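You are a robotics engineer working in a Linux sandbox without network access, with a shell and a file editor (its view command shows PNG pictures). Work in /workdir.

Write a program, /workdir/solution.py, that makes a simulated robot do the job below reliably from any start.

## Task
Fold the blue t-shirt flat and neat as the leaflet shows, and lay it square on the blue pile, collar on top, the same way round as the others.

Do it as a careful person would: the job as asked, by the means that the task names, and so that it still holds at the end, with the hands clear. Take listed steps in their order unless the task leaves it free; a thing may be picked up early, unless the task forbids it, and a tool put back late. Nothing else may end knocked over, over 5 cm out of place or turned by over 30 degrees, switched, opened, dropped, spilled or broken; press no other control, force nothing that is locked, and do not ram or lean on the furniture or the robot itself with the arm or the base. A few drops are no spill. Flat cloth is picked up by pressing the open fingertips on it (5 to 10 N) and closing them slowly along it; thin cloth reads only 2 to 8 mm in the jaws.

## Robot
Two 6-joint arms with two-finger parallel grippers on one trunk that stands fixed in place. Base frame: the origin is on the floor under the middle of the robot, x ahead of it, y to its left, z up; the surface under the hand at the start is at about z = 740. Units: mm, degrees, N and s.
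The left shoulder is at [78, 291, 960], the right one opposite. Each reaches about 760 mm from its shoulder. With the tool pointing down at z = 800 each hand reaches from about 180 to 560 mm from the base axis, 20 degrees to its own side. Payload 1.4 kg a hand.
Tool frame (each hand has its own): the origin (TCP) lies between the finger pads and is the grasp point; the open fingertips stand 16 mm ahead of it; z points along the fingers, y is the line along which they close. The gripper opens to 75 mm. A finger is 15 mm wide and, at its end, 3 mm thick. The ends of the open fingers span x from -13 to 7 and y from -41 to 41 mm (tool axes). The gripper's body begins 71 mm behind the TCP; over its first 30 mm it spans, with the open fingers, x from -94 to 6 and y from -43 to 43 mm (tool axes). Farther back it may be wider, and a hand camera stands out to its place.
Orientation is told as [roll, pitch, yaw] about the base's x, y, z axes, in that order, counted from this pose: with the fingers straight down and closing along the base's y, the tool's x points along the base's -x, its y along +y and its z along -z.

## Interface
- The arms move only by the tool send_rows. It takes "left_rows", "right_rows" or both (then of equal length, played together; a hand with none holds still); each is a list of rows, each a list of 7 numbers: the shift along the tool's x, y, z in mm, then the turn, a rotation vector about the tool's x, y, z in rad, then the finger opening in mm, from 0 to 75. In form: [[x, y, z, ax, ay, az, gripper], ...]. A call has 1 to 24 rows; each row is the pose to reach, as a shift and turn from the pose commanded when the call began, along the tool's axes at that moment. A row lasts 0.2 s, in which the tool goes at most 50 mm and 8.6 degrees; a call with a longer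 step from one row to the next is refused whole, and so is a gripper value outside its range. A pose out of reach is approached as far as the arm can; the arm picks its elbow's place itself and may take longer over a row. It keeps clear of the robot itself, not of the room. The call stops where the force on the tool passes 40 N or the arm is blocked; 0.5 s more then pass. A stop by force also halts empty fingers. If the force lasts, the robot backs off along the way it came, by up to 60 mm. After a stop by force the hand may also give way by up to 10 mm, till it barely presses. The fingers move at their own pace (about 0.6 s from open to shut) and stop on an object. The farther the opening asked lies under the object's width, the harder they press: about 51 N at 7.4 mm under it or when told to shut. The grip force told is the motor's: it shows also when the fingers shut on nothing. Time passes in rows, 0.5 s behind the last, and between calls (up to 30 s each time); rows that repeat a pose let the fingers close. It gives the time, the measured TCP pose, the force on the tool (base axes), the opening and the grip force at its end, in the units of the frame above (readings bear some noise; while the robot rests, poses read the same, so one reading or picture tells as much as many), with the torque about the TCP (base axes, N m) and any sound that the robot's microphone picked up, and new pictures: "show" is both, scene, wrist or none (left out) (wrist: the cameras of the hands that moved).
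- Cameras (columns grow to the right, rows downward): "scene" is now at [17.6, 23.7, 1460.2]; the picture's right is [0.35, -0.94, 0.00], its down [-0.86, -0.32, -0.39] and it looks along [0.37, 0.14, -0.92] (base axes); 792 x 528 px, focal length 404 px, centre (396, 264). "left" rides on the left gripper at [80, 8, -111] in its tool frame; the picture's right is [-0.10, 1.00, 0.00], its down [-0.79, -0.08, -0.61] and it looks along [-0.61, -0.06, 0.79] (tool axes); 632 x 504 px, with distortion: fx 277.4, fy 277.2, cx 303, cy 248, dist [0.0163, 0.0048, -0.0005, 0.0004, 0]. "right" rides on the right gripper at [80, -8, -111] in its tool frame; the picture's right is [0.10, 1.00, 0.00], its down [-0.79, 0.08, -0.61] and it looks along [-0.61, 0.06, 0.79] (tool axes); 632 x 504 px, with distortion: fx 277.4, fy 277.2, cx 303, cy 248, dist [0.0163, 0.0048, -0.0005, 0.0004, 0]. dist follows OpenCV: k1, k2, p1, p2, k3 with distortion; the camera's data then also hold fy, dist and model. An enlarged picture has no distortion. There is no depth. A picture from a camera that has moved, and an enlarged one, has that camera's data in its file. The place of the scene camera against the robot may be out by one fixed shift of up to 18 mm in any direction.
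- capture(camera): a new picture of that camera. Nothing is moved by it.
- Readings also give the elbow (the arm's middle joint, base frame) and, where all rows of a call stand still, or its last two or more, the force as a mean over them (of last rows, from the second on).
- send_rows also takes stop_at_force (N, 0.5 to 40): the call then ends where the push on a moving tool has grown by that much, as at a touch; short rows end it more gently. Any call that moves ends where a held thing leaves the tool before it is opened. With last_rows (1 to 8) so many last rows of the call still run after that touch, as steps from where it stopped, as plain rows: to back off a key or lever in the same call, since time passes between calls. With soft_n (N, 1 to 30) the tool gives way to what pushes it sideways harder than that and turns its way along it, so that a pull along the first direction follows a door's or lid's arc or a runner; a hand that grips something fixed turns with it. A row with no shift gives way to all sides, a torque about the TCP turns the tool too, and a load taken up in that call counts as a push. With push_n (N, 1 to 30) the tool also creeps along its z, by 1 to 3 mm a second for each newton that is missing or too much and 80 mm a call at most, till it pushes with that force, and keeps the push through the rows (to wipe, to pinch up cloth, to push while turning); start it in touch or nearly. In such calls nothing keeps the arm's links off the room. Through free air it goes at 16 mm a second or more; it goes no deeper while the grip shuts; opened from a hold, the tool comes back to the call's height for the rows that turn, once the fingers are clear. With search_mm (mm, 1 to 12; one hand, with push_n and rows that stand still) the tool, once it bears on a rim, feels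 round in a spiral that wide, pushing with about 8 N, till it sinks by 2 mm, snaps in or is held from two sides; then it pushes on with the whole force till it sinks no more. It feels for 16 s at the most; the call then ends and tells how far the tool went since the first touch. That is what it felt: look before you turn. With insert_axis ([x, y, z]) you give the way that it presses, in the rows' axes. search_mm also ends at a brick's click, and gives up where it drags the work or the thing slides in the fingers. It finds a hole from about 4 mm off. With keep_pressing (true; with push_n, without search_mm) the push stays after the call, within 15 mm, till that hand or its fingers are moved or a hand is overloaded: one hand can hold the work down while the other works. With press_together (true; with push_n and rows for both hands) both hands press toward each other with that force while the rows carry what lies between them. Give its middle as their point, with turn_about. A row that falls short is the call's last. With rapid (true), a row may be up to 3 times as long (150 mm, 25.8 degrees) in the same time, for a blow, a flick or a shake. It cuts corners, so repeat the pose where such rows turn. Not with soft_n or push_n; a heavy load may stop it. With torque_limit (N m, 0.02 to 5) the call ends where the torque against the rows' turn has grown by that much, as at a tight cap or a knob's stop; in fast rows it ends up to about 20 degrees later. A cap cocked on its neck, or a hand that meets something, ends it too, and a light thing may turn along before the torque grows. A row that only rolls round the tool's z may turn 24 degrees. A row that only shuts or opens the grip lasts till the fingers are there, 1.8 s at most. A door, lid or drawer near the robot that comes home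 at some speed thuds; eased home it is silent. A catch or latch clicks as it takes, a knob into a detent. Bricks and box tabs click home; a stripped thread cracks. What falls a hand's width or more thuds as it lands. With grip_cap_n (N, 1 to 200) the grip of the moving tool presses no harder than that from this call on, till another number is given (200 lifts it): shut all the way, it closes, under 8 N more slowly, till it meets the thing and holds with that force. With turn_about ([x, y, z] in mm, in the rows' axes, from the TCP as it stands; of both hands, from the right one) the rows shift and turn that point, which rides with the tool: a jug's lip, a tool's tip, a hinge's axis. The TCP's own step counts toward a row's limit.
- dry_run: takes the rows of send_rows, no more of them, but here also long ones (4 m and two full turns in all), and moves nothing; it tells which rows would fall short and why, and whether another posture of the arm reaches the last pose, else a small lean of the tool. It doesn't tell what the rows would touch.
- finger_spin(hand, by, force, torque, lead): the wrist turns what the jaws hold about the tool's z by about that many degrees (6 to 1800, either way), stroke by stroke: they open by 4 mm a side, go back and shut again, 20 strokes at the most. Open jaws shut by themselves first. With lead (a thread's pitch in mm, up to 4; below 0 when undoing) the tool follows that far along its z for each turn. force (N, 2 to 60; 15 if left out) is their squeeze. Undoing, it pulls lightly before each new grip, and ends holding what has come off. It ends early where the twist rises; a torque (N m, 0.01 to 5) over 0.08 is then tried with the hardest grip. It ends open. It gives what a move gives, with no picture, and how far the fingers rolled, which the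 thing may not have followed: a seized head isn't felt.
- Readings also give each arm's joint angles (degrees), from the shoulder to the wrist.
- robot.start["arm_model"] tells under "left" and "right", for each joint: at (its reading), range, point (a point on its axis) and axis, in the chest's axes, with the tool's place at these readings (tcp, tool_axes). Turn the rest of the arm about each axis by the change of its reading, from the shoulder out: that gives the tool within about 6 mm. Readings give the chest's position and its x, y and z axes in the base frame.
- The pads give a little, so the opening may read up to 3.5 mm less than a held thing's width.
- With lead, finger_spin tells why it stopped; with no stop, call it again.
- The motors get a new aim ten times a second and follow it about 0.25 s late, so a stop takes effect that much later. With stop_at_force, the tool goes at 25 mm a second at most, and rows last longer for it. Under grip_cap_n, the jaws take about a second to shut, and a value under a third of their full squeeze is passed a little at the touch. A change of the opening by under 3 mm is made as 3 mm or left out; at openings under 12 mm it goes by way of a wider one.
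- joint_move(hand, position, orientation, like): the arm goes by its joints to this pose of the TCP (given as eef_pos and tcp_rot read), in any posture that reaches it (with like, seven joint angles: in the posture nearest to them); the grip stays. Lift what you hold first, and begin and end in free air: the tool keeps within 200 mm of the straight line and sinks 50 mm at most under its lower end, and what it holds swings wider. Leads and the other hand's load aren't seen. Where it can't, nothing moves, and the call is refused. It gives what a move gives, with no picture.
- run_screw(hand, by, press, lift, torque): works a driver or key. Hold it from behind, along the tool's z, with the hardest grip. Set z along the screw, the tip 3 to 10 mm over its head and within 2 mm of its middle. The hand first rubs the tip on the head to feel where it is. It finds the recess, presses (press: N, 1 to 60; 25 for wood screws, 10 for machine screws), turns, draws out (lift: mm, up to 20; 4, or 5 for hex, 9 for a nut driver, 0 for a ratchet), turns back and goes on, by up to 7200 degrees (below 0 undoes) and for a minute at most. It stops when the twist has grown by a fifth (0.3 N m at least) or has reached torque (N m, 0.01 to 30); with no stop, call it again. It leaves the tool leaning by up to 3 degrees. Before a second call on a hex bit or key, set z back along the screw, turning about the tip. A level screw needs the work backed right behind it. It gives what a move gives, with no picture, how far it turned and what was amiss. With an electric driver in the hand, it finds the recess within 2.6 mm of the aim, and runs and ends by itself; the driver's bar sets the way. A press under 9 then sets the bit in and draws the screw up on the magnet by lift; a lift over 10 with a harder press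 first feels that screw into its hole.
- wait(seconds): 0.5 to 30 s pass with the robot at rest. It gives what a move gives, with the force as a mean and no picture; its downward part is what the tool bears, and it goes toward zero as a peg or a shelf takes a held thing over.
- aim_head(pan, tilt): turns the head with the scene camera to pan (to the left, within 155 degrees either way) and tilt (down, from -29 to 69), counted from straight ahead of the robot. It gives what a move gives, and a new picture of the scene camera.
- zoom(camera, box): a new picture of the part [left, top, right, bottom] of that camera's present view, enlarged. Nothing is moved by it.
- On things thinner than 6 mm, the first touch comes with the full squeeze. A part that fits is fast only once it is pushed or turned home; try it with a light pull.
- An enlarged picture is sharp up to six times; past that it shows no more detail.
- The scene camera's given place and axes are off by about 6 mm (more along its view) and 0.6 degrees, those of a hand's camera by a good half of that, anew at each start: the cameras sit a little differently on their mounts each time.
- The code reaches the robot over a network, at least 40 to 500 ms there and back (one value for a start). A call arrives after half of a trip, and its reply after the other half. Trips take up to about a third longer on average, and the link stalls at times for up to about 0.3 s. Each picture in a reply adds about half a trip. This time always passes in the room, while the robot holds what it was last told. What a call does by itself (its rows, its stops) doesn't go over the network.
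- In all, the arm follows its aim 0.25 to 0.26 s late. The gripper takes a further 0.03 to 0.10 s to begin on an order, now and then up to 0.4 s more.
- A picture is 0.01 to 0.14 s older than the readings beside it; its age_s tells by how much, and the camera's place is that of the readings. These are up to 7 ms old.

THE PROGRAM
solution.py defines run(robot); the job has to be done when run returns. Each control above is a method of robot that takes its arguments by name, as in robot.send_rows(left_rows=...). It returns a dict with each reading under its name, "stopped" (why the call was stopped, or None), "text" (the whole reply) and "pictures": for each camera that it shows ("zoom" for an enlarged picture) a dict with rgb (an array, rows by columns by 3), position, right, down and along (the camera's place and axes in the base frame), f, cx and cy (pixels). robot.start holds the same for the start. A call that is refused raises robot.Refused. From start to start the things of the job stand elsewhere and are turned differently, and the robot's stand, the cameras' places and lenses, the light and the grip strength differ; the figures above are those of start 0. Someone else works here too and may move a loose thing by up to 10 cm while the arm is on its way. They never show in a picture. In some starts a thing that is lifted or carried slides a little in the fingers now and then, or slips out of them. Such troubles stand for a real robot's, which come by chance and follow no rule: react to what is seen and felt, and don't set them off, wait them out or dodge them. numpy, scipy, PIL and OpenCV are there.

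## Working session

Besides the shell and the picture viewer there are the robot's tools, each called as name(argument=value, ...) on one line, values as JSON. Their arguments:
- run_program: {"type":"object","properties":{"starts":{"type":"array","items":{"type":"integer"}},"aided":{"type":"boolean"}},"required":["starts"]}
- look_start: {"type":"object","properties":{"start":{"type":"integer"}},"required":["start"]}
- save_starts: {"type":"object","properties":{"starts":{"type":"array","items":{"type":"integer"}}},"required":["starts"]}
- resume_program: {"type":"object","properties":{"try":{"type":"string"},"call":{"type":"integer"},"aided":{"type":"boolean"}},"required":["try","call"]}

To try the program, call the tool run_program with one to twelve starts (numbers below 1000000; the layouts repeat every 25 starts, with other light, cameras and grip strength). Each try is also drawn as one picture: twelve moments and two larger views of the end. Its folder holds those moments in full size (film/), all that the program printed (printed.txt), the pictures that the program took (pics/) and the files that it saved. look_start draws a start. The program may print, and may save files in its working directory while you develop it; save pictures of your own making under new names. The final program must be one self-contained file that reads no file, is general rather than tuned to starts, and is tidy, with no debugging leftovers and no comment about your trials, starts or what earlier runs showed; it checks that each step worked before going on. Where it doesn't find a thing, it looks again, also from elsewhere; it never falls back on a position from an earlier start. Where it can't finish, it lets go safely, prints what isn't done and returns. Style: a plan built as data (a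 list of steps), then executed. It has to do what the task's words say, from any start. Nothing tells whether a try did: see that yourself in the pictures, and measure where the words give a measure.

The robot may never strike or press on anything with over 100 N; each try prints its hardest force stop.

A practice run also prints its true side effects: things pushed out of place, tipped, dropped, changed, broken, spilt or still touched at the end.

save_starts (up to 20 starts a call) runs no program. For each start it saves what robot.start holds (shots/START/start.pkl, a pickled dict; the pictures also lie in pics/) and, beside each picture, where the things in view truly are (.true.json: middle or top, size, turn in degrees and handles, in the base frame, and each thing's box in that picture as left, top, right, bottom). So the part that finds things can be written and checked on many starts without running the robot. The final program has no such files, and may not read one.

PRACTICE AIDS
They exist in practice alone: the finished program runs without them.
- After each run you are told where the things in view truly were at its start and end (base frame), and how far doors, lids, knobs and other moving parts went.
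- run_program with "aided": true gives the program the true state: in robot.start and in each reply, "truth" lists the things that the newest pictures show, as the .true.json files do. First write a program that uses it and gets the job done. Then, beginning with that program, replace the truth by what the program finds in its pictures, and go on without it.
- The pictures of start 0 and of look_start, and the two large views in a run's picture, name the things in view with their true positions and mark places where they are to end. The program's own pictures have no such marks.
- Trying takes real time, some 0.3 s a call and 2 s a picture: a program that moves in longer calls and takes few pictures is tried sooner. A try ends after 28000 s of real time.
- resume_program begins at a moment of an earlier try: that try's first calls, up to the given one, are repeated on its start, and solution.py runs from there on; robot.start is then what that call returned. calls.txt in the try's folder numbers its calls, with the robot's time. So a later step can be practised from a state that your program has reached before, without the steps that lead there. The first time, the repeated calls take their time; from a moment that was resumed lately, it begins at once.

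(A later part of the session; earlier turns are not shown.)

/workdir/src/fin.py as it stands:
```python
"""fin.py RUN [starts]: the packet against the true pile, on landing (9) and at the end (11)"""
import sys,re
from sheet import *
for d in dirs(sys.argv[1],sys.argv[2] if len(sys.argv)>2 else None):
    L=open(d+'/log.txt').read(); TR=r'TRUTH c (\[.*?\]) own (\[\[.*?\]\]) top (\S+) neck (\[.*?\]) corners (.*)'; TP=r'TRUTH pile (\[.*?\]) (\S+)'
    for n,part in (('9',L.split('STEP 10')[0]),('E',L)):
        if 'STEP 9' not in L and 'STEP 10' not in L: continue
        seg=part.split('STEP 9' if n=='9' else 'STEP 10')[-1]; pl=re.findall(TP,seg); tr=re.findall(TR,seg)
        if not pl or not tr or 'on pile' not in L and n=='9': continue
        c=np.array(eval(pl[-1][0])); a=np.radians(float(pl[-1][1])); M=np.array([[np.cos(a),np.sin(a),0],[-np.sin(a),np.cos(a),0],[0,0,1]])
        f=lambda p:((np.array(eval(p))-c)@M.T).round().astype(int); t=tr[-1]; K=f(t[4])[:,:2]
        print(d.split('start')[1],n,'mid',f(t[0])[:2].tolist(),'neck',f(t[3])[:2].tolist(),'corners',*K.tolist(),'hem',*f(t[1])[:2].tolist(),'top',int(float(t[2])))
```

```bash
cd /workdir/src; sed -n 331,640p c_job.py; cat x_dev.py mk.py dev_head.py
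```

```text
            start = self.arms.measured(h)[0] * (1, 1, 0) + (self.arms.ground[h] + self.arms.droop(h, 0)) * UP
            tips[h] = start + np.outer(pull + way / 2 * (np.cos(t) - 1), outward) + np.outer(height, UP)
        if pull > 8:
            self.carry({h: np.linspace(self.arms.measured(h)[0] + 8 * UP, tips[h][0], 6) for h in tips}, step=12)
        self.shirt = shirt.moved(0, side * (pull + 8))
        self.lay(tips, {h: -outward * (25 if h == far else 20) for h in tips}, 24)

    def side_is_in(self, order):
        side = self.first_side * order
        view = self.look(self.shirt.moved(NECK / 2), 300, 320, 4)
        half = np.c_[OUTLINE[:, 0], np.minimum(OUTLINE[:, 1] * self.first_side, 88) * self.first_side]
        self.shirt, score = view.match_outline(half[half[:, 1] * side < 70], self.shirt, 110 if order > 0 else 30)
        stations = np.linspace(60, 400, 18)
        edge = view.reach(self.shirt.at(stations), self.shirt.v * side)
        log("half", self.shirt, score, edge[::2])  # DEV
        if score < 0.3:
            raise Failed("the shirt's outline is no longer recognised")
        widest = np.argmax(edge * (stations > 250))
        found = {"sleeve": (stations[widest], edge[widest] - 28), "hem": (30, min(edge[:5].max(), 165) - 31)}
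        if loose := {name: spot for name, spot in found.items() if spot[1] > 105}:
            seen = view.piece()[::4]
            self.loose = loose
            self.outline = np.r_[np.c_[self.shirt.local(seen[seen[:, 0] > view.hidden_to])], OUTLINE[OUTLINE[:, 0] == 0]]
            return False
        self.loose, self.outline = SPREAD, OUTLINE
        if order < 0:
            self.find_strip(view)
        else:       # the second side makes up for a first that came out wide or narrow
            for name, part in (("hem", edge[:6]), ("sleeve", edge[-8:-1])):
                self.creases[name] = CREASES[name] + np.clip(0.6 * (HALF_WIDTHS[name] - np.median(part)), -8, 8)
            log("creases", self.creases)  # DEV
        return True

    def find_strip(self, view=None):
        """Measure the shirt with both sides in."""
        view = view or self.look(self.shirt.moved(NECK / 2), 300, 250, 4)
        strip, widths = view.band(self.shirt, np.linspace(60, 390, 15))
        collar, _ = view.match_outline(COLLAR, strip, 50, 0, 0)
        ahead, off = strip.local(collar.point)
        hem = 100 - np.median(view.reach(strip.at(100, np.linspace(-60, 60, 7)), -strip.u))
        self.shirt = strip.moved(hem if strip.at(hem)[0] > view.hidden_to else ahead)
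        self.outline = np.c_[self.shirt.local(view.piece()[::4])]
        log("strip", self.shirt, "length", ahead + NECK - hem, "off", off, _, widths)  # DEV
        if widths.max() > 235:
            raise Failed("the sides do not lie folded in")

    def too_near(self, line):
        return line - self.shirt.at(0, vec(-70, 70))[:, 0].min()

    def draw_clear(self, line):
        """Slide the shirt away by its neck till its hem lies at this x, so that the hands have room there."""
        short = self.too_near(line)
        if short < 10:
            return
        start, choices = self.shirt.at(NECK - 26), []
        tips = self.shirt.at(*grid(NECK - 26 + vec(0, short), [0], [0, 50]))
        tilt, spin = grid(np.arange(0, 61, 5.0), np.arange(-90, 91, 15.0))
        for h in HANDS:
            way = start - arm_base(h)
            axes = ori(np.degrees(np.arctan2(way[1], way[0])), tilt, spin)
            i, room = self.arms.choose(h, tips, np.repeat(axes[:, None], 4, 1), 0.3 * tilt + 0.05 * abs(spin))
            choices.append((min(room, 15) - tilt[i] / 10, h, axes[i]))
        _, hand, axes = max(choices)
        log("drag", hand, short, "room", _)  # DEV
        self.arms.travel({hand: (start + 50 * UP, axes)}, {hand: 0})
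        self.arms.move({hand: [(start + 9 * UP, None, None)]})
        self.arms.press([hand], 4)
        self.arms.shift({hand: (short + 4) * self.shirt.u}, step=8)
        self.arms.lift([hand])
        self.arms.shift({hand: -short * self.shirt.u})      # back out from beside the leaflet
        self.shirt = self.shirt.moved(short)

    def corner_is_clear(self, line):
        return self.side_is_in(1) and self.too_near(line) < 20

    def hem_is_clear(self, line):
        self.find_strip()
        return self.too_near(line) < 14

    # ------------------------------------------------------------ hem to collar

    def facing(self, spot, pitch=0.0):
        """Axes for two hands that face each other across the spot and close along its u."""
        return {h: turn(spot.v, pitch) @ ori(spot.angle - 90 * SIDE[h], 30) for h in HANDS}

    def fold_hem(self):
        """Both hands raise the hem, draw the strip in, and lay the hem on the collar."""
        shirt, axes = self.shirt, self.facing(self.shirt)
        across = {h: P("HV", 64) * SIDE[h] for h in HANDS}
        offsets = self.pinch({h: Grip(shirt.at(32, across[h]), shirt.u, 36, axes[h]).leaning(P("HL", 6)) for h in HANDS},
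                             shirt.at(*self.outline.T), 14)
        top = Spot((230, np.clip(shirt.point[1], -40, 40)), shirt.angle)
        tops = {h: top.at(0, across[h]) + offsets[h] for h in HANDS}
        self.carry({h: np.linspace(self.arms.aim[h][0], tops[h] + 190 * UP, 9)[1:] for h in HANDS}, step=20)
        view = self.eyes.view(top.moved(260).corners(130, 150), 4)
        lying, score = view.match_outline(self.outline[self.outline[:, 0] > 330], top.moved(305 - NECK), 50, 9)
        log("collar", np.array(top.local(lying.at(NECK))), lying.angle - top.angle, score)  # DEV
        end = lying.moved(self.outline[:, 0].max() - P("HS", 52))
        t = np.linspace(0, np.pi / 2, 13)[1:]
        self.packet = end.moved(-70)
        self.lay({h: tops[h] + np.outer(np.sin(t), end.at(0, across[h]) - top.at(0, across[h]))
                  + np.outer(30 + 160 * np.cos(t), UP) for h in HANDS},
                 dict.fromkeys(HANDS, 25 * end.u), 24, self.facing(end, 15))

    def hem_is_up(self):
        if self.packet is None:
            self.find_strip()
            return False
        self.find_packet(trust=20)
        return True

    # ------------------------------------------------------------ turned over, on the pile

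    def turned(self):
        return Spot((max(self.first_hem + 92, 350), PACKET_Y), 183)

    def turn_round(self):
        """One hand's open fingertips bear on the packet and turn it, so that its fold lies away from the robot."""
        arms, start, goal, choices = self.arms, self.packet, self.turned(), []
        share = np.r_[0, np.linspace(0, 1, 26), 1]
        tips = start.at(0, 0, 14) + np.outer(share, goal.point - start.point)
        tips[[0, -1], 2] += 60
        way, first = grid([-1, 1], np.arange(-180, 180, 10.0))
        by = way * (way * (goal.angle - start.angle) % 360)
        by += 0.1 * by + 5 * way      # the cloth trails the fingers
        axes = ori(first[:, None] + np.outer(by, share))
        for h in HANDS:
            i, room = arms.choose(h, tips, axes, abs(by) / 10 + abs(wrap(first - start.angle, 180)) / P("TV", 5))
            choices.append((min(room, 15) - abs(by[i]) / 10, h, i))
        _, hand, i = max(choices)
        log("twirl", hand, by[i], "first", first[i], "room", _ + abs(by[i]) / 10)  # DEV
        arms.travel({hand: (tips[0], axes[i, 0])}, {hand: 75})
        arms.move({hand: [(tips[1], None, None)]})
        arms.press([hand], P("TF", 6.5) + 2.5 * self.attempt)
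        tips[1:-1, 2] = arms.aim[hand][0][2]
        arms.move({hand: [(tip, a, None) for tip, a in zip(tips[1:-1], axes[i, 1:-1])]}, step=12, smooth=True)
        arms.lift([hand], 70)
        self.packet = goal

    def is_turned(self):
        self.find_packet()
        return self.packet.near(self.turned(), 35 + 5 * self.attempt, 14 + 7 * self.attempt)

    def slide(self, goal, leans, clearance):
        """The left hand's open fingers push the pile over the table by one of its sides."""
        pile, arms = self.pile, self.arms
        side, _, offset = push_line(pile, goal)
        half, across = PILE[:2][::-1 if side % 180 else 1]
        offset = np.clip(offset, 58 - across, across - 58)
        way = glide(pile, goal)
        if len(way) > 12 and abs(goal.angle - pile.angle) > 16 and self.attempt < 2:
            way = way[:int(0.6 * len(way)) + 1]     # the pile strays in a long bend: stop for another look
        faces = [s.moved(0, 0, side).moved(-half - P("PG", 6), offset) for s in way]
        faces = [faces[0].moved(-clearance)] * 2 + faces + [faces[-1].moved(-24)] * 2
        tips = np.array([f.point for f in faces])
        tips[[0, -1], 2] += self.top + 45
        lean, roll = grid(leans, np.arange(-25, 26, 5))
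        axes = ori(np.array([f.angle for f in faces]), lean[:, None], 180)
        axes = np.array([[turn(f.u, r) for f in faces] for r in roll]) @ axes
        del arms.obstacles["pile"]
        i, room = arms.choose("left", tips, axes, 0.3 * abs(lean - leans[0]) + 2 * abs(roll))
        log("slide", pile, goal, "side", side, "skew", _, "offset", offset, "lean", lean[i], "roll", roll[i], "room", round(room))  # DEV
        self.set_pile(pile)
        if room < -30:
            raise Failed("the hand has no room to slide the pile")
        opening = min(75, 750 / max(abs(roll[i]), 1))      # the higher fingertip still meets the lowest shirt
        arms.travel({"left": (tips[0], axes[i, 0])}, {"left": opening})
        if self.pile_moved():
            raise Missed("the pile has been moved")
        self.home = self.home or pile
        arms.move({"left": [(tips[1] + (8 + arms.droop("left", opening)) * UP, None, None)]}, step=20)
        arms.press(["left"], 3)
        if arms.ground["left"] > TABLE + 13:
            raise Missed("the fingers came down on something beside the pile")
        tips[1:-1, 2] = arms.measured("left")[0][2] + P("PH", 5.5)
        arms.move({"left": [(tip, a, None) for tip, a in zip(tips[1:-2], axes[i, 1:-2])]}, step=16, smooth=True)
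        self.set_pile(way[-1])
        arms.move({"left": [(tips[-2], None, None)]})
        arms.lift(["left"], tips[-1, 2] - tips[-2, 2])

    def fetch_pile(self):
        """The pile stands beyond the right hand's reach: slide it nearer, to where a straight push brings it."""
        def effort(spot):
            _, skew, offset = push_line(self.pile, spot)
            x = spot.point[0]
            return np.linalg.norm([skew / 4, offset / 45, (x - 410) / 50, max(355 - x, 0) / 30, (spot.angle + 3) / 12])
        self.find_pile()
        spots = [Spot((x, LANDING_Y), angle) for angle in range(-24, 21, 2)
                 for x in np.arange(self.first_hem + 120, min(self.first_hem + 290, 526), 5)]
        self.slide(min(spots, key=effort), [0, -10, 10, -20, 20, -30], 30)

    def pile_is_near(self):
        self.find_pile()
        return self.pile.point[1] < LANDING_Y + 50 and abs(self.pile.angle) < 35

    def way_over(self, fold, depth):
        """Both hands' poses from the pinch at the fold, up, and down onto the pile from its collar's end."""
        end = self.pile.moved(depth - self.length / 2 + P("DU", -7))
        high = PILE[2] + self.length - depth + P("CLR", 18)
        t = np.linspace(0, 1, 13)
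        along, height = 100 * (2 - np.sin(t * np.pi / 2) - t), PILE[2] + P("EZ", 22) + 72 * (np.cos(t * np.pi / 2) + 1 - t)
        stations = [(fold.moved(-5), 0, 8, 0), (fold.moved(-depth), 0, 8, 0), (fold.moved(-depth - 20), 80, 8, 0.2),
                    (fold.moved(-depth - 50), high, 0, 0.7), (end.moved(205), high, 0, 1)]
        pitch = np.interp(end.at(0, vec(-60, 60))[:, 0].min(), (215, 260), (12, -P("EP", 10)))     # clear of the stand
        stations += [(end.moved(a), z, pitch * s, 1 - s) for a, z, s in zip(along, height, t)]
        return self.abreast(stations, np.interp(range(len(stations)), (1, 4), (P("FV", 60), P("FV2", 63))))

    def turn_over(self):
        """Both hands lift the packet by its fold and lay it on the pile, face up."""
        fold, opening = Spot(self.packet.at(-self.length / 2), wrap(self.packet.angle + 180)), P("FO", 44)
        poses = self.way_over(fold, opening - 8)
        self.pinch({h: Grip(poses[h][1][0], -fold.u, opening, poses[h][1][1]) for h in HANDS},
                   self.packet.at(*self.outline.T), 40)
        self.play({h: poses[h][2:5] for h in HANDS}, step=25, hold=1)
        if self.pile_moved():
            poses = self.way_over(fold, opening - 8)
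        self.play({h: poses[h][4:] for h in HANDS})
        self.let_go(dict.fromkeys(HANDS, -P("SW", 25) * self.pile.u), P("REL", 30))

    def is_over(self):
        """Find the packet on the pile by its print, unless it still lies on the table."""
        self.arms.travel(PARK)
        if self.eyes.view(self.packet.corners(230, 230), 20).without(self.pile).piece() is not None:
            self.find_packet()
            return False
        self.top = PILE[2] + THICK
        self.set_pile(self.pile)
        for _ in range(TRIES):
            view = self.eyes.view(self.pile.corners(190, 190), self.top)
            mark, score = view.match_print(self.pile, 90, 40)
            if score > 0.5:
                break
            self.eyes.look_elsewhere()
        else:
            raise Failed("the shirt does not lie face up on the pile")
        self.print_to_pile = (*mark.local(self.pile.point), self.pile.angle - mark.angle)
        jut = opened(view.without(self.pile).without(self.pile, 25, PILE[2], self.top).cloth, 5)
        jut = jut[view.index(self.pile.at(*grid(range(-180, 181), range(-160, 161))))].sum()
        log("on pile", np.array(self.pile.local(mark.point)), wrap(mark.angle - self.pile.angle), score, "jut", jut)  # DEV
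        if jut > 300 or not mark.near(self.pile.moved(-PRINT_TO_PILE), 40, 12):
            raise Failed("the shirt does not lie square on the pile")
        return True

    def return_pile(self):
        def effort(spot):
            _, skew, offset = push_line(self.pile, spot)
            astray = np.linalg.norm(spot.point - self.home.point)
            return np.linalg.norm([skew / 5, offset / 30, astray / 8, (spot.angle - self.home.angle) / 8])
        spots = [self.home.moved(u, 0, by) for u in range(-15, 16, 3) for by in range(-12, 13, 2)]
        self.slide(min(spots, key=effort), P("RL", [20, 30, 10, 0]), 48)

    def pile_is_home(self):
        self.find_pile()
        log("home", np.array(self.home.local(self.pile.point)), self.pile.angle - self.home.angle)  # DEV
        return self.pile.near(self.home, 35, 20)

    def perform(self, step):
        """Act and check, again while the check finds things as they were."""
        reason = "it did not come out right"
        for self.attempt in range(TRIES):
            try:
                step.act(self, *step.arguments)
            except Missed as trouble:
                log("RETRY", trouble)  # DEV
                reason = trouble
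                self.withdraw()
            if step.check(self, *step.arguments):
                return
            log("AGAIN", step.name)  # DEV
        raise Failed(reason)


# What is done, how it is checked, what both are given, and whether it is done even after a failure.
Step = namedtuple("Step", "name act check arguments always", defaults=[(), False])

PLAN = [
    Step("find the shirt and the pile", Job.survey, Job.locate),
    Step("set the camera by the fingertips", Job.calibrate, Job.locate),
    Step("fold the first side and sleeve in", Job.fold_side, Job.side_is_in, (1,)),
    Step("make room at the other corner", Job.draw_clear, Job.corner_is_clear, (184,)),
    Step("fold the second side and sleeve in", Job.fold_side, Job.side_is_in, (-1,)),
    Step("make room at the hem", Job.draw_clear, Job.hem_is_clear, (240,)),
    Step("fold the hem to the collar", Job.fold_hem, Job.hem_is_up),
    Step("turn the packet round", Job.turn_round, Job.is_turned),
    Step("slide the pile within reach of both hands", Job.fetch_pile, Job.pile_is_near),
    Step("turn the packet over and lay it square on the pile", Job.turn_over, Job.is_over),
    Step("slide the pile back to its place", Job.return_pile, Job.pile_is_home, always=True),
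]


def run(robot):
    job, undone = Job(robot), []
    first = dev_begin(job, robot)  # DEV
    for step in PLAN:
        if dev_step(job, PLAN.index(step), first, step.name): continue  # DEV
        if undone and not (step.always and job.home):
            undone += [] if step.always else [step.name]
            continue
        try:
            job.perform(step)
        except (Failed, robot.Refused) as trouble:
            log("FAILED", step.name, trouble)  # DEV
            print(f"Could not {step.name}: {trouble}.")
            undone.append(step.name)
            with suppress(Failed, robot.Refused):
                job.withdraw()
    print("Not done: " + "; ".join(undone) if undone else "The shirt is folded and lies on the pile.")

def _test(self, order):
    for side in (self.first_side, -self.first_side):
        shirt=self.shirt; far,near=HANDS[::side]; v=P("NV",133); inward=shirt.angle-90*side
        corner=shirt.at(max(20,190-shirt.at(0,v*side)[0]),v*side)
        if side!=self.first_side and side*corner[1]>135: break
        cuff=shirt.at(330,226*side)
        g=self.grip_at(near,corner,inward,P("NO",34),P("NL",[3]),20,0,self.grip_at(far,cuff,inward,30,[3],45,18))
        self.hover({near:g},4)
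        gs=self.place({near:g},shirt.at(*OUTLINE[OUTLINE[:,1]*side>105].T),4,P("NF",5.5)); F=self.arms.last[near+'_force'][2]
        self.close(gs); gap=self.arms.last[near+'_finger_gap']; F2=self.arms.last[near+'_force'][2]; err=self.arms.measured(near)[0]-self.arms.aim[near][0]
        self.arms.shift({near:35*UP+10*g.inward}); 
        log('TEST',near,corner[:2],'F',F,F2,'err',err,'gap',gap,self.arms.last[near+'_finger_gap'])
        self.arms.last=self.arms.robot.send_rows(**{near+'_rows':[[0,0,0,0,0,0,0]]},show='wrist')
        self.withdraw()
PLAN[2]=Step('test',_test,lambda *a:True,(1,))
"""mk.py [final] | [STOP=n] [COMMON={..}] [VARIANTS={..}] [R=run_dir:step,...]"""
import sys,re,os
os.chdir('/workdir/src')
body=''.join(open(f).read() for f in('a_core.py','b_see.py','c_job.py'))
if sys.argv[1:2]==['final']:
    body=''.join(l for l in body.splitlines(True) if '# DEV' not in l)
    assert not re.search(r'\bP\("',body)
    body=re.sub(r'\n{4,}','\n\n\n',body)
    open(sys.argv[2] if len(sys.argv)>2 else '../solution.py','w').write(body); sys.exit()
o=dict(STOP='99',COMMON='{}',VARIANTS='{}',R=''); o.update(a.split('=',1) for a in sys.argv[1:])
S={}
for r in filter(None,o['R'].split(',')):
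    d,step=r.split(':'); d='/workdir/runs/'+d
    i,call,blob=[l.split() for l in open(d+'/states.txt') if l.split()[0]==step][0]
    t=[float(l.split()[1]) for l in open(d+'/calls.txt') if l.split()[0]==call][0]; S[t]=blob; print('resume',d,'call',call,'t',t)
open('../solution.py','w').write(open('dev_head.py').read()+f"STOP={o['STOP']}\nCOMMON={o['COMMON']}\nVARIANTS={o['VARIANTS']}\nSTATES={S}\n"+body+open('x_dev.py').read())
import warnings; warnings.filterwarnings('ignore')
import numpy as _np, pickle as _pk, base64 as _b64
_np.set_printoptions(precision=1,suppress=True,linewidth=250,legacy='1.25')
_LOG=open('log.txt','w')
def log(*a): print(*[round(float(x),2) if isinstance(x,(float,_np.floating)) else x for x in a],file=_LOG,flush=True)
_D={'calls':0,'par':{},'truth':None}
def P(name,default): return _D['par'].get(name,default)
def trace(s,hs):
    L=s.last
    for h in hs:
        m,R=s.measured(h); e=Rotation.from_matrix(R@DOWN).as_euler('ZYX',degrees=True)*[1,-1,1]
        log(f"  t={L['clock']} {h[0]} aim {s.aim[h][0]} err {m-s.aim[h][0]} ori {e.round()} F {L[h+'_force']} gap {L[h+'_finger_gap']}")
    for l in L['text'].split('\n'):
        k=l.split(':')[0]
        if l and not any(k.endswith(x) for x in('clock','mean force','stops so far','eef_pos','tcp_rot','_force','torque','finger_gap','joint angles','elbow','chest position','chest axes','tilt',"z of")) and 'hardest press' not in l: log('>',l)
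class _Spy:
    def __init__(s,r): s.r=r; s.start=r.start; s.Refused=r.Refused
    def __getattr__(s,n):
        def f(**k):
            if n=='send_rows' and _D.get('film'): k['show']=P('show','wrist')
            out=getattr(s.r,n)(**k); _D['calls']+=1
            if n=='zoom':
                log('zoom call',_D['calls'],_D.get('name'))
                for t in out.get('truth',[]):
                    if t['name']=='blue t-shirt': log('  TRUTH c',t['centre'],'own',t['own_corners'],'top',t['top_z'],'neck',t['neck'],'corners',t['corners'])
                    elif t['name']=='folded blue t-shirt' and t['centre'][2]>762: log('  TRUTH pile',t['centre'],t['yaw']+90,t['tilt'])
            return out
        return f
def dev_begin(job,robot):
    job.arms.robot=job.eyes.robot=_Spy(robot)
    key=min(STATES,key=lambda k:abs(k-robot.start['clock']),default=None)
    if key is not None and robot.start['clock']>1:
        st=_pk.loads(_b64.b64decode(STATES[key])); _D['calls']=st['calls']
        for k,v in st['job'].items(): setattr(job,k,Spot(*v[1:]) if isinstance(v,tuple) and v[0]=='S' else v)
        job.eyes.error=st['error']; job.eyes.mounts=st.get('mounts',job.eyes.mounts); job.arms.obstacles=st['obstacles']; job.arms.gap=st['gap']; job.eyes.whole={**st['whole'],'rgb':_np.zeros((528,792,3))}; job.arms.aim=st['aim']
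        _D['layout']=st['layout']; return st['step']
    return 0
def dev_step(job,i,first,name):
    if i<first or i>STOP: return True
    if i==2: _D['layout']=int(_np.argmin([_np.abs(_np.r_[job.shirt.point[:2],job.pile.point[:2],job.pile.angle*2]-_np.array(l)*[1,1,1,1,2]).sum() for l in LAYOUTS]))
    _D['par']={**COMMON,**VARIANTS.get(_D.get('layout'),{})}; _D['name']=name
    L=job.arms.last
    st=dict(step=i,calls=_D['calls'],job={k:('S',v.point,v.angle) if isinstance(v,Spot) else v for k,v in vars(job).items() if k not in('arms','eyes','picture')},error=job.eyes.error,mounts=job.eyes.mounts,obstacles=job.arms.obstacles,gap=job.arms.gap,aim=job.arms.aim,layout=_D.get('layout'),whole={k:v for k,v in (job.eyes.whole or {}).items() if k!='rgb'})
    log('STEP',i,name,'call',_D['calls'],'t',L['clock'],*(('layout',_D['layout'],_D['par'],'error',job.eyes.error) if i==max(first,2) else ()))
    with open('states.txt','a') as f: print(i,_D['calls'],_b64.b64encode(_pk.dumps(st)).decode(),file=f)
    return False
LAYOUTS=[(253,33,532,446,1),(197,0,331,366,20),(174,13,356,450,-21),(197,0,373,442,-25),(216,-137,464,295,-27),(219,-78,427,356,-16),(177,-23,387,432,10),(170,61,353,452,1),(297,50,528,471,28),(177,-25,427,434,23),(200,-157,385,347,-13),(197,0,345,402,12),(297,100,468,488,30),(176,24,374,436,-11),(297,100,423,475,0),(225,-54,470,322,16),(197,0,400,425,-18),(266,63,397,413,-6),(200,46,376,472,-17),(178,-51,327,365,-23),(180,-54,367,316,12),(197,0,407,397,-10),(247,50,467,448,24),(172,48,348,474,10),(222,120,407,493,19)]
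```

```bash
cd /workdir/src; cp -r /workdir/src /workdir/src_bak7; sed -i 's/^        self.hover({near:g},4)/        self.arms.travel(PARK); self.hover({near:g},4)/' x_dev.py; python3 mk.py STOP=2 'COMMON={"NL":[2],"NF":10.5}'; python3 fin.py 047 | grep " 9 "; python3 row.py 047 4:-1,6:-1,7:-1,9:-1 160 0.75 8 177,178,217,189; cat row.py; ls /workdir/runs | tail -22
```

```text
177 9 mid [-26, -6] neck [75, -14] corners [-110, 72] [-105, -96] [81, -101] [72, 75] hem [60, 55, 13] [54, -66, 27] top 820
178 9 mid [-34, -6] neck [86, -18] corners [-117, 83] [-133, -66] [68, -97] [111, 33] hem [70, 53, 15] [44, -69, 17] top 821
189 9 mid [-7, 10] neck [110, 2] corners [-98, -81] [109, -78] [92, 102] [-106, 89] hem [81, 70, 19] [92, -50, 18] top 818
201 9 mid [-21, 2] neck [88, 13] corners [-113, 70] [-82, -89] [91, -72] [61, 113] hem [85, 60, 15] [83, -67, 17] top 821
207 9 mid [-11, 0] neck [100, 12] corners [-106, 86] [-101, -97] [101, -89] [84, 99] hem [79, 71, 12] [106, -53, 21] top 817
212 9 mid [-11, -3] neck [105, -9] corners [-105, -85] [95, -107] [90, 88] [-105, 87] hem [82, 68, 20] [95, -53, 18] top 817
217 9 mid [-28, 5] neck [79, 29] corners [-120, 82] [-105, -95] [96, -67] [53, 107] hem [51, 85, 19] [91, -23, 19] top 839
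222 9 mid [-16, -2] neck [93, 12] corners [-116, 74] [-107, -88] [94, -90] [74, 105] hem [83, 62, 16] [95, -45, 19] top 814
"""row.py RUN steps half scale z [starts] -- one row per start: top views centred on the shirt's true middle; step:n with n<0 from the end"""
from sheet import *
def shots(d):
    out={}; fs=sorted(glob.glob(d+'/pics/*zoom.png')); err=np.zeros(3); L=open(d+'/log.txt').read().split('\n'); n=sum(l.startswith('zoom call') for l in L); i=len(fs)-n
    for k,l in enumerate(L):
        if l.startswith('STEP'):
            step=int(l.split()[1])
            if 'error [' in l: err=np.array(l.split('error [')[1].split(']')[0].split(),float)
        if l.startswith('zoom call'):
            c=[x for x in L[k+1:k+4] if 'TRUTH c' in x]
            out.setdefault(step,[]).append((fs[i],eval(c[0].split('TRUTH c ')[1].split(' own')[0]) if c else None)); i+=1
    return out,err
if __name__=='__main__':
    H=int(sys.argv[3]); s=float(sys.argv[4]); cols=int(sys.argv[5]); ims=[]
    for d in dirs(sys.argv[1],sys.argv[6] if len(sys.argv)>6 else None):
        Z,err=shots(d)
        for st in sys.argv[2].split(','):
            k,n=(list(map(int,st.split(':')))+[-1])[:2]
            try: f,m=Z[k][n]; c=load(f)
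            except (KeyError,IndexError): ims.append(np.zeros((int(np.ceil(2*H*s)),)*2+(3,),np.uint8)); continue
            m=m or [450,0,745]; c['position']=c['position']-err; x,y=int(m[0])-5,int(m[1])
            im=top(c,min(m[2]+5,805),x-H,x+H,y-H,y+H,s,False); im=(255*(im/255.)**.8).astype(np.uint8)
            cv2.putText(im,d.split('start')[1]+':'+st,(3,14),0,.5,(255,0,0),2); ims.append(im)
    while len(ims)%cols: ims.append(ims[0]*0)
    h=min(i.shape[0] for i in ims); ims=[i[:h,:h] for i in ims]
    cv2.imwrite('/workdir/pics/m.png',np.vstack([np.hstack(ims[i:i+cols]) for i in range(0,len(ims),cols)])[:,:,::-1])
046_start195
046_start198
047_start177
047_start178
047_start183
047_start188
047_start189
047_start201
047_start207
047_start210
047_start212
047_start217
047_start219
047_start222
048_start144
048_start150
048_start183
048_start185
048_start189
048_start210
048_start212
048_start219
```

run_program(starts=[189,212,183,210,219,185,144,150], aided=true)

```text
start 189: the program ran to its end; ended at 37 s after 21 calls; force stops 0; side effects: none; picture: runs/049_start189/film.png
truly, at the start (base frame, mm): blue t-shirt middle [528.0, 100.0, 742.0], its own corners (two of the hem, then the upper outer ends) [[297.0, -67.0, 742.0], [297.0, 266.0, 742.0], [643.0, 352.0, 743.0], [643.0, -152.0, 743.0]], the middle of its top edge [731.0, 100.0, 742.0], 100% lying open; folded blue t-shirt middle [423.0, 475.0, 771.0], turned -90.0 degrees; folded blue t-shirt middle [433.0, 477.0, 750.0], turned -93.0 degrees
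truly, at the end (base frame, mm): blue t-shirt middle [520.0, 95.0, 742.0], its own corners (two of the hem, then the upper outer ends) [[294.0, -55.0, 743.0], [287.0, 255.0, 742.0], [634.0, 347.0, 742.0], [629.0, -156.0, 741.0]], the middle of its top edge [722.0, 94.0, 742.0], 100% lying open; red pillar candle middle [337.0, 720.0, 771.0], turned 90.0 degrees; folded blue t-shirt middle [423.0, 475.0, 771.0], turned -90.0 degrees; folded blue t-shirt middle [433.0, 477.0, 750.0], turned -93.0 degrees; candle socket middle [337.0, 805.0, 748.0], turned 90.0 degrees
The shirt is folded and lies on the pile.

start 212: the program ran to its end; ended at 38 s after 21 calls; force stops 0; side effects: none; picture: runs/049_start212/film.png
truly, at the start (base frame, mm): blue t-shirt middle [528.0, 100.0, 742.0], its own corners (two of the hem, then the upper outer ends) [[297.0, -66.0, 742.0], [296.0, 267.0, 742.0], [643.0, 353.0, 743.0], [643.0, -152.0, 743.0]], the middle of its top edge [731.0, 100.0, 742.0], 100% lying open; folded blue t-shirt middle [468.0, 488.0, 771.0], turned -60.0 degrees; folded blue t-shirt middle [474.0, 493.0, 750.0], turned -63.0 degrees
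truly, at the end (base frame, mm): blue t-shirt middle [523.0, 96.0, 742.0], its own corners (two of the hem, then the upper outer ends) [[296.0, -54.0, 744.0], [290.0, 257.0, 742.0], [636.0, 349.0, 742.0], [633.0, -154.0, 741.0]], the middle of its top edge [725.0, 97.0, 742.0], 100% lying open; red pillar candle middle [337.0, 720.0, 771.0], turned 90.0 degrees; folded blue t-shirt middle [468.0, 488.0, 771.0], turned -60.0 degrees; folded blue t-shirt middle [474.0, 493.0, 750.0], turned -63.0 degrees; candle socket middle [337.0, 805.0, 748.0], turned 90.0 degrees
The shirt is folded and lies on the pile.

start 183: the program ran to its end; ended at 37 s after 21 calls; force stops 0; side effects: none; picture: runs/049_start183/film.png
truly, at the start (base frame, mm): blue t-shirt middle [528.0, 50.0, 742.0], its own corners (two of the hem, then the upper outer ends) [[297.0, -117.0, 742.0], [297.0, 216.0, 742.0], [643.0, 302.0, 743.0], [643.0, -202.0, 743.0]], the middle of its top edge [731.0, 50.0, 742.0], 100% lying open; folded blue t-shirt middle [528.0, 471.0, 771.0], turned -62.0 degrees; folded blue t-shirt middle [535.0, 475.0, 750.0], turned -65.0 degrees
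truly, at the end (base frame, mm): blue t-shirt middle [521.0, 44.0, 742.0], its own corners (two of the hem, then the upper outer ends) [[293.0, -109.0, 743.0], [286.0, 201.0, 742.0], [631.0, 298.0, 742.0], [636.0, -206.0, 742.0]], the middle of its top edge [723.0, 47.0, 742.0], 100% lying open; red pillar candle middle [337.0, 670.0, 771.0], turned 90.0 degrees; candle socket middle [337.0, 755.0, 748.0], turned 90.0 degrees; top frame middle [452.0, 710.0, 746.0], turned -90.0 degrees
The shirt is folded and lies on the pile.

start 210: the program ran to its end; ended at 38 s after 21 calls; force stops 0; side effects: none; picture: runs/049_start210/film.png
truly, at the start (base frame, mm): blue t-shirt middle [431.0, -143.0, 742.0], its own corners (two of the hem, then the upper outer ends) [[210.0, -323.0, 742.0], [190.0, 9.0, 741.0], [530.0, 116.0, 743.0], [562.0, -387.0, 743.0]], the middle of its top edge [633.0, -130.0, 742.0], 100% lying open; folded blue t-shirt middle [385.0, 347.0, 771.0], turned -103.0 degrees; folded blue t-shirt middle [395.0, 346.0, 750.0], turned -106.0 degrees
truly, at the end (base frame, mm): blue t-shirt middle [424.0, -140.0, 742.0], its own corners (two of the hem, then the upper outer ends) [[206.0, -321.0, 742.0], [185.0, 5.0, 740.0], [517.0, 120.0, 742.0], [558.0, -383.0, 742.0]], the middle of its top edge [626.0, -124.0, 742.0], 100% lying open; red pillar candle middle [287.0, 520.0, 771.0], turned 90.0 degrees; candle socket middle [287.0, 605.0, 748.0], turned 90.0 degrees; top frame middle [402.0, 560.0, 746.0], turned -90.0 degrees; folded blue t-shirt middle [385.0, 347.0, 771.0], turned -103.0 degrees; folded blue t-shirt middle [395.0, 346.0, 750.0], turned -106.0 degrees; lantern base middle [407.0, 730.0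, 752.0], turned -90.0 degrees
The shirt is folded and lies on the pile.

start 219: the program ran to its end; ended at 47 s after 22 calls; force stops 0; side effects: none; picture: runs/049_start219/film.png
truly, at the start (base frame, mm): blue t-shirt middle [410.0, -55.0, 742.0], its own corners (two of the hem, then the upper outer ends) [[176.0, -218.0, 742.0], [181.0, 115.0, 742.0], [529.0, 196.0, 743.0], [521.0, -309.0, 743.0]], the middle of its top edge [613.0, -58.0, 742.0], 100% lying open; folded blue t-shirt middle [327.0, 365.0, 771.0], turned -113.0 degrees; folded blue t-shirt middle [336.0, 370.0, 750.0], turned -116.0 degrees
truly, at the end (base frame, mm): blue t-shirt middle [399.0, -49.0, 742.0], its own corners (two of the hem, then the upper outer ends) [[167.0, -211.0, 742.0], [173.0, 109.0, 752.0], [509.0, 204.0, 742.0], [514.0, -301.0, 742.0]], the middle of its top edge [601.0, -48.0, 742.0], 100% lying open; red pillar candle middle [237.0, 570.0, 771.0], turned 90.0 degrees; candle socket middle [237.0, 655.0, 748.0], turned 90.0 degrees; folded blue t-shirt middle [327.0, 365.0, 771.0], turned -113.0 degrees; top frame middle [352.0, 610.0, 746.0], turned -90.0 degrees; folded blue t-shirt middle [336.0, 370.0, 750.0], turned -116.0 degrees; lantern base middle [357.0, 780.0, 752.0], turned -90.0 degrees; lantern roof middle [497.0, 610.0, 772.0], turned -90.0 degrees
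The shirt is folded and lies on the pile.

start 185: the program ran to its end; ended at 40 s after 22 calls; force stops 0; side effects: none; picture: runs/049_start185/film.png
truly, at the start (base frame, mm): blue t-shirt middle [431.0, -143.0, 742.0], its own corners (two of the hem, then the upper outer ends) [[210.0, -323.0, 742.0], [190.0, 9.0, 741.0], [530.0, 116.0, 743.0], [562.0, -387.0, 743.0]], the middle of its top edge [633.0, -130.0, 742.0], 100% lying open; folded blue t-shirt middle [385.0, 347.0, 771.0], turned -103.0 degrees; folded blue t-shirt middle [395.0, 346.0, 750.0], turned -106.0 degrees
truly, at the end (base frame, mm): blue t-shirt middle [424.0, -139.0, 742.0], its own corners (two of the hem, then the upper outer ends) [[204.0, -320.0, 742.0], [187.0, -3.0, 739.0], [514.0, 120.0, 742.0], [557.0, -382.0, 742.0]], the middle of its top edge [625.0, -123.0, 742.0], 100% lying open; red pillar candle middle [287.0, 520.0, 771.0], turned 90.0 degrees; candle socket middle [287.0, 605.0, 748.0], turned 90.0 degrees; top frame middle [402.0, 560.0, 746.0], turned -90.0 degrees; folded blue t-shirt middle [385.0, 347.0, 771.0], turned -103.0 degrees; folded blue t-shirt middle [395.0, 346.0, 750.0], turned -106.0 degrees; lantern base middle [407.0, 730.0, 752.0], turned -90.0 degrees
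The shirt is folded and lies on the pile.

start 144: the program ran to its end; ended at 40 s after 22 calls; force stops 0; side effects: none; picture: runs/049_start144/film.png
truly, at the start (base frame, mm): blue t-shirt middle [410.0, -55.0, 742.0], its own corners (two of the hem, then the upper outer ends) [[176.0, -218.0, 742.0], [181.0, 115.0, 742.0], [529.0, 195.0, 743.0], [521.0, -309.0, 743.0]], the middle of its top edge [613.0, -58.0, 742.0], 100% lying open; folded blue t-shirt middle [327.0, 365.0, 771.0], turned -113.0 degrees; folded blue t-shirt middle [336.0, 370.0, 750.0], turned -116.0 degrees
truly, at the end (base frame, mm): blue t-shirt middle [399.0, -51.0, 743.0], its own corners (two of the hem, then the upper outer ends) [[169.0, -214.0, 742.0], [188.0, 107.0, 742.0], [501.0, 202.0, 742.0], [518.0, -301.0, 742.0]], the middle of its top edge [600.0, -46.0, 742.0], 100% lying open; red pillar candle middle [237.0, 570.0, 771.0], turned 90.0 degrees; candle socket middle [237.0, 655.0, 748.0], turned 90.0 degrees; folded blue t-shirt middle [327.0, 365.0, 771.0], turned -113.0 degrees; top frame middle [352.0, 610.0, 746.0], turned -90.0 degrees; folded blue t-shirt middle [336.0, 370.0, 750.0], turned -116.0 degrees; lantern base middle [357.0, 780.0, 752.0], turned -90.0 degrees; lantern roof middle [497.0, 610.0, 772.0], turned -90.0 degrees
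The shirt is folded and lies on the pile.

start 150: the program ran to its end; ended at 36 s after 20 calls; force stops 0; side effects: none; picture: runs/049_start150/film.png
truly, at the start (base frame, mm): blue t-shirt middle [484.0, 55.0, 742.0], its own corners (two of the hem, then the upper outer ends) [[269.0, -133.0, 742.0], [238.0, 199.0, 741.0], [575.0, 316.0, 743.0], [622.0, -186.0, 743.0]], the middle of its top edge [686.0, 73.0, 742.0], 100% lying open; folded blue t-shirt middle [532.0, 446.0, 771.0], turned -89.0 degrees; folded blue t-shirt middle [542.0, 450.0, 750.0], turned -92.0 degrees
truly, at the end (base frame, mm): blue t-shirt middle [481.0, 52.0, 742.0], its own corners (two of the hem, then the upper outer ends) [[268.0, -129.0, 744.0], [235.0, 193.0, 740.0], [572.0, 314.0, 742.0], [615.0, -189.0, 742.0]], the middle of its top edge [682.0, 70.0, 742.0], 100% lying open; red pillar candle middle [337.0, 670.0, 771.0], turned 90.0 degrees; candle socket middle [337.0, 755.0, 748.0], turned 90.0 degrees; top frame middle [452.0, 710.0, 746.0], turned -90.0 degrees
The shirt is folded and lies on the pile.
```

```bash
cd /workdir/runs; grep -h -E "TEST|^grip" 049*/log.txt | grep -v "^grip" | cut -c1-170; grep -E "TEST" 049*/log.txt | wc -l
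```

```text
TEST right [196.3  83.3] F 10.6 9.1 err [-4.8 10.8 10.7] gap 1.7 1.2
TEST left [283.6 -97.3] F 13.0 10.6 err [  2.4 -12.    8.1] gap 4.2 4.0
TEST left [317.6 -85.3] F 12.5 13.6 err [  1.9 -12.7   8. ] gap 4.6 4.2
TEST right [211.4 -18.4] F 10.9 11.8 err [-4.9  9.8  7.4] gap 2.3 2.3
TEST left [314.9 -26.1] F 12.8 13.0 err [  0.8 -11.7   7.3] gap 3.8 3.8
TEST right [208.1 -23.3] F 10.7 6.7 err [-5.1  5.4  6.3] gap 0.0 0.0
TEST left [313.5 -31.5] F 12.0 12.2 err [  0.  -12.6   7.5] gap 4.6 2.1
TEST right [193.7  83.5] F 11.4 10.1 err [-5.5 11.6 12.2] gap 2.1 2.1
8
```

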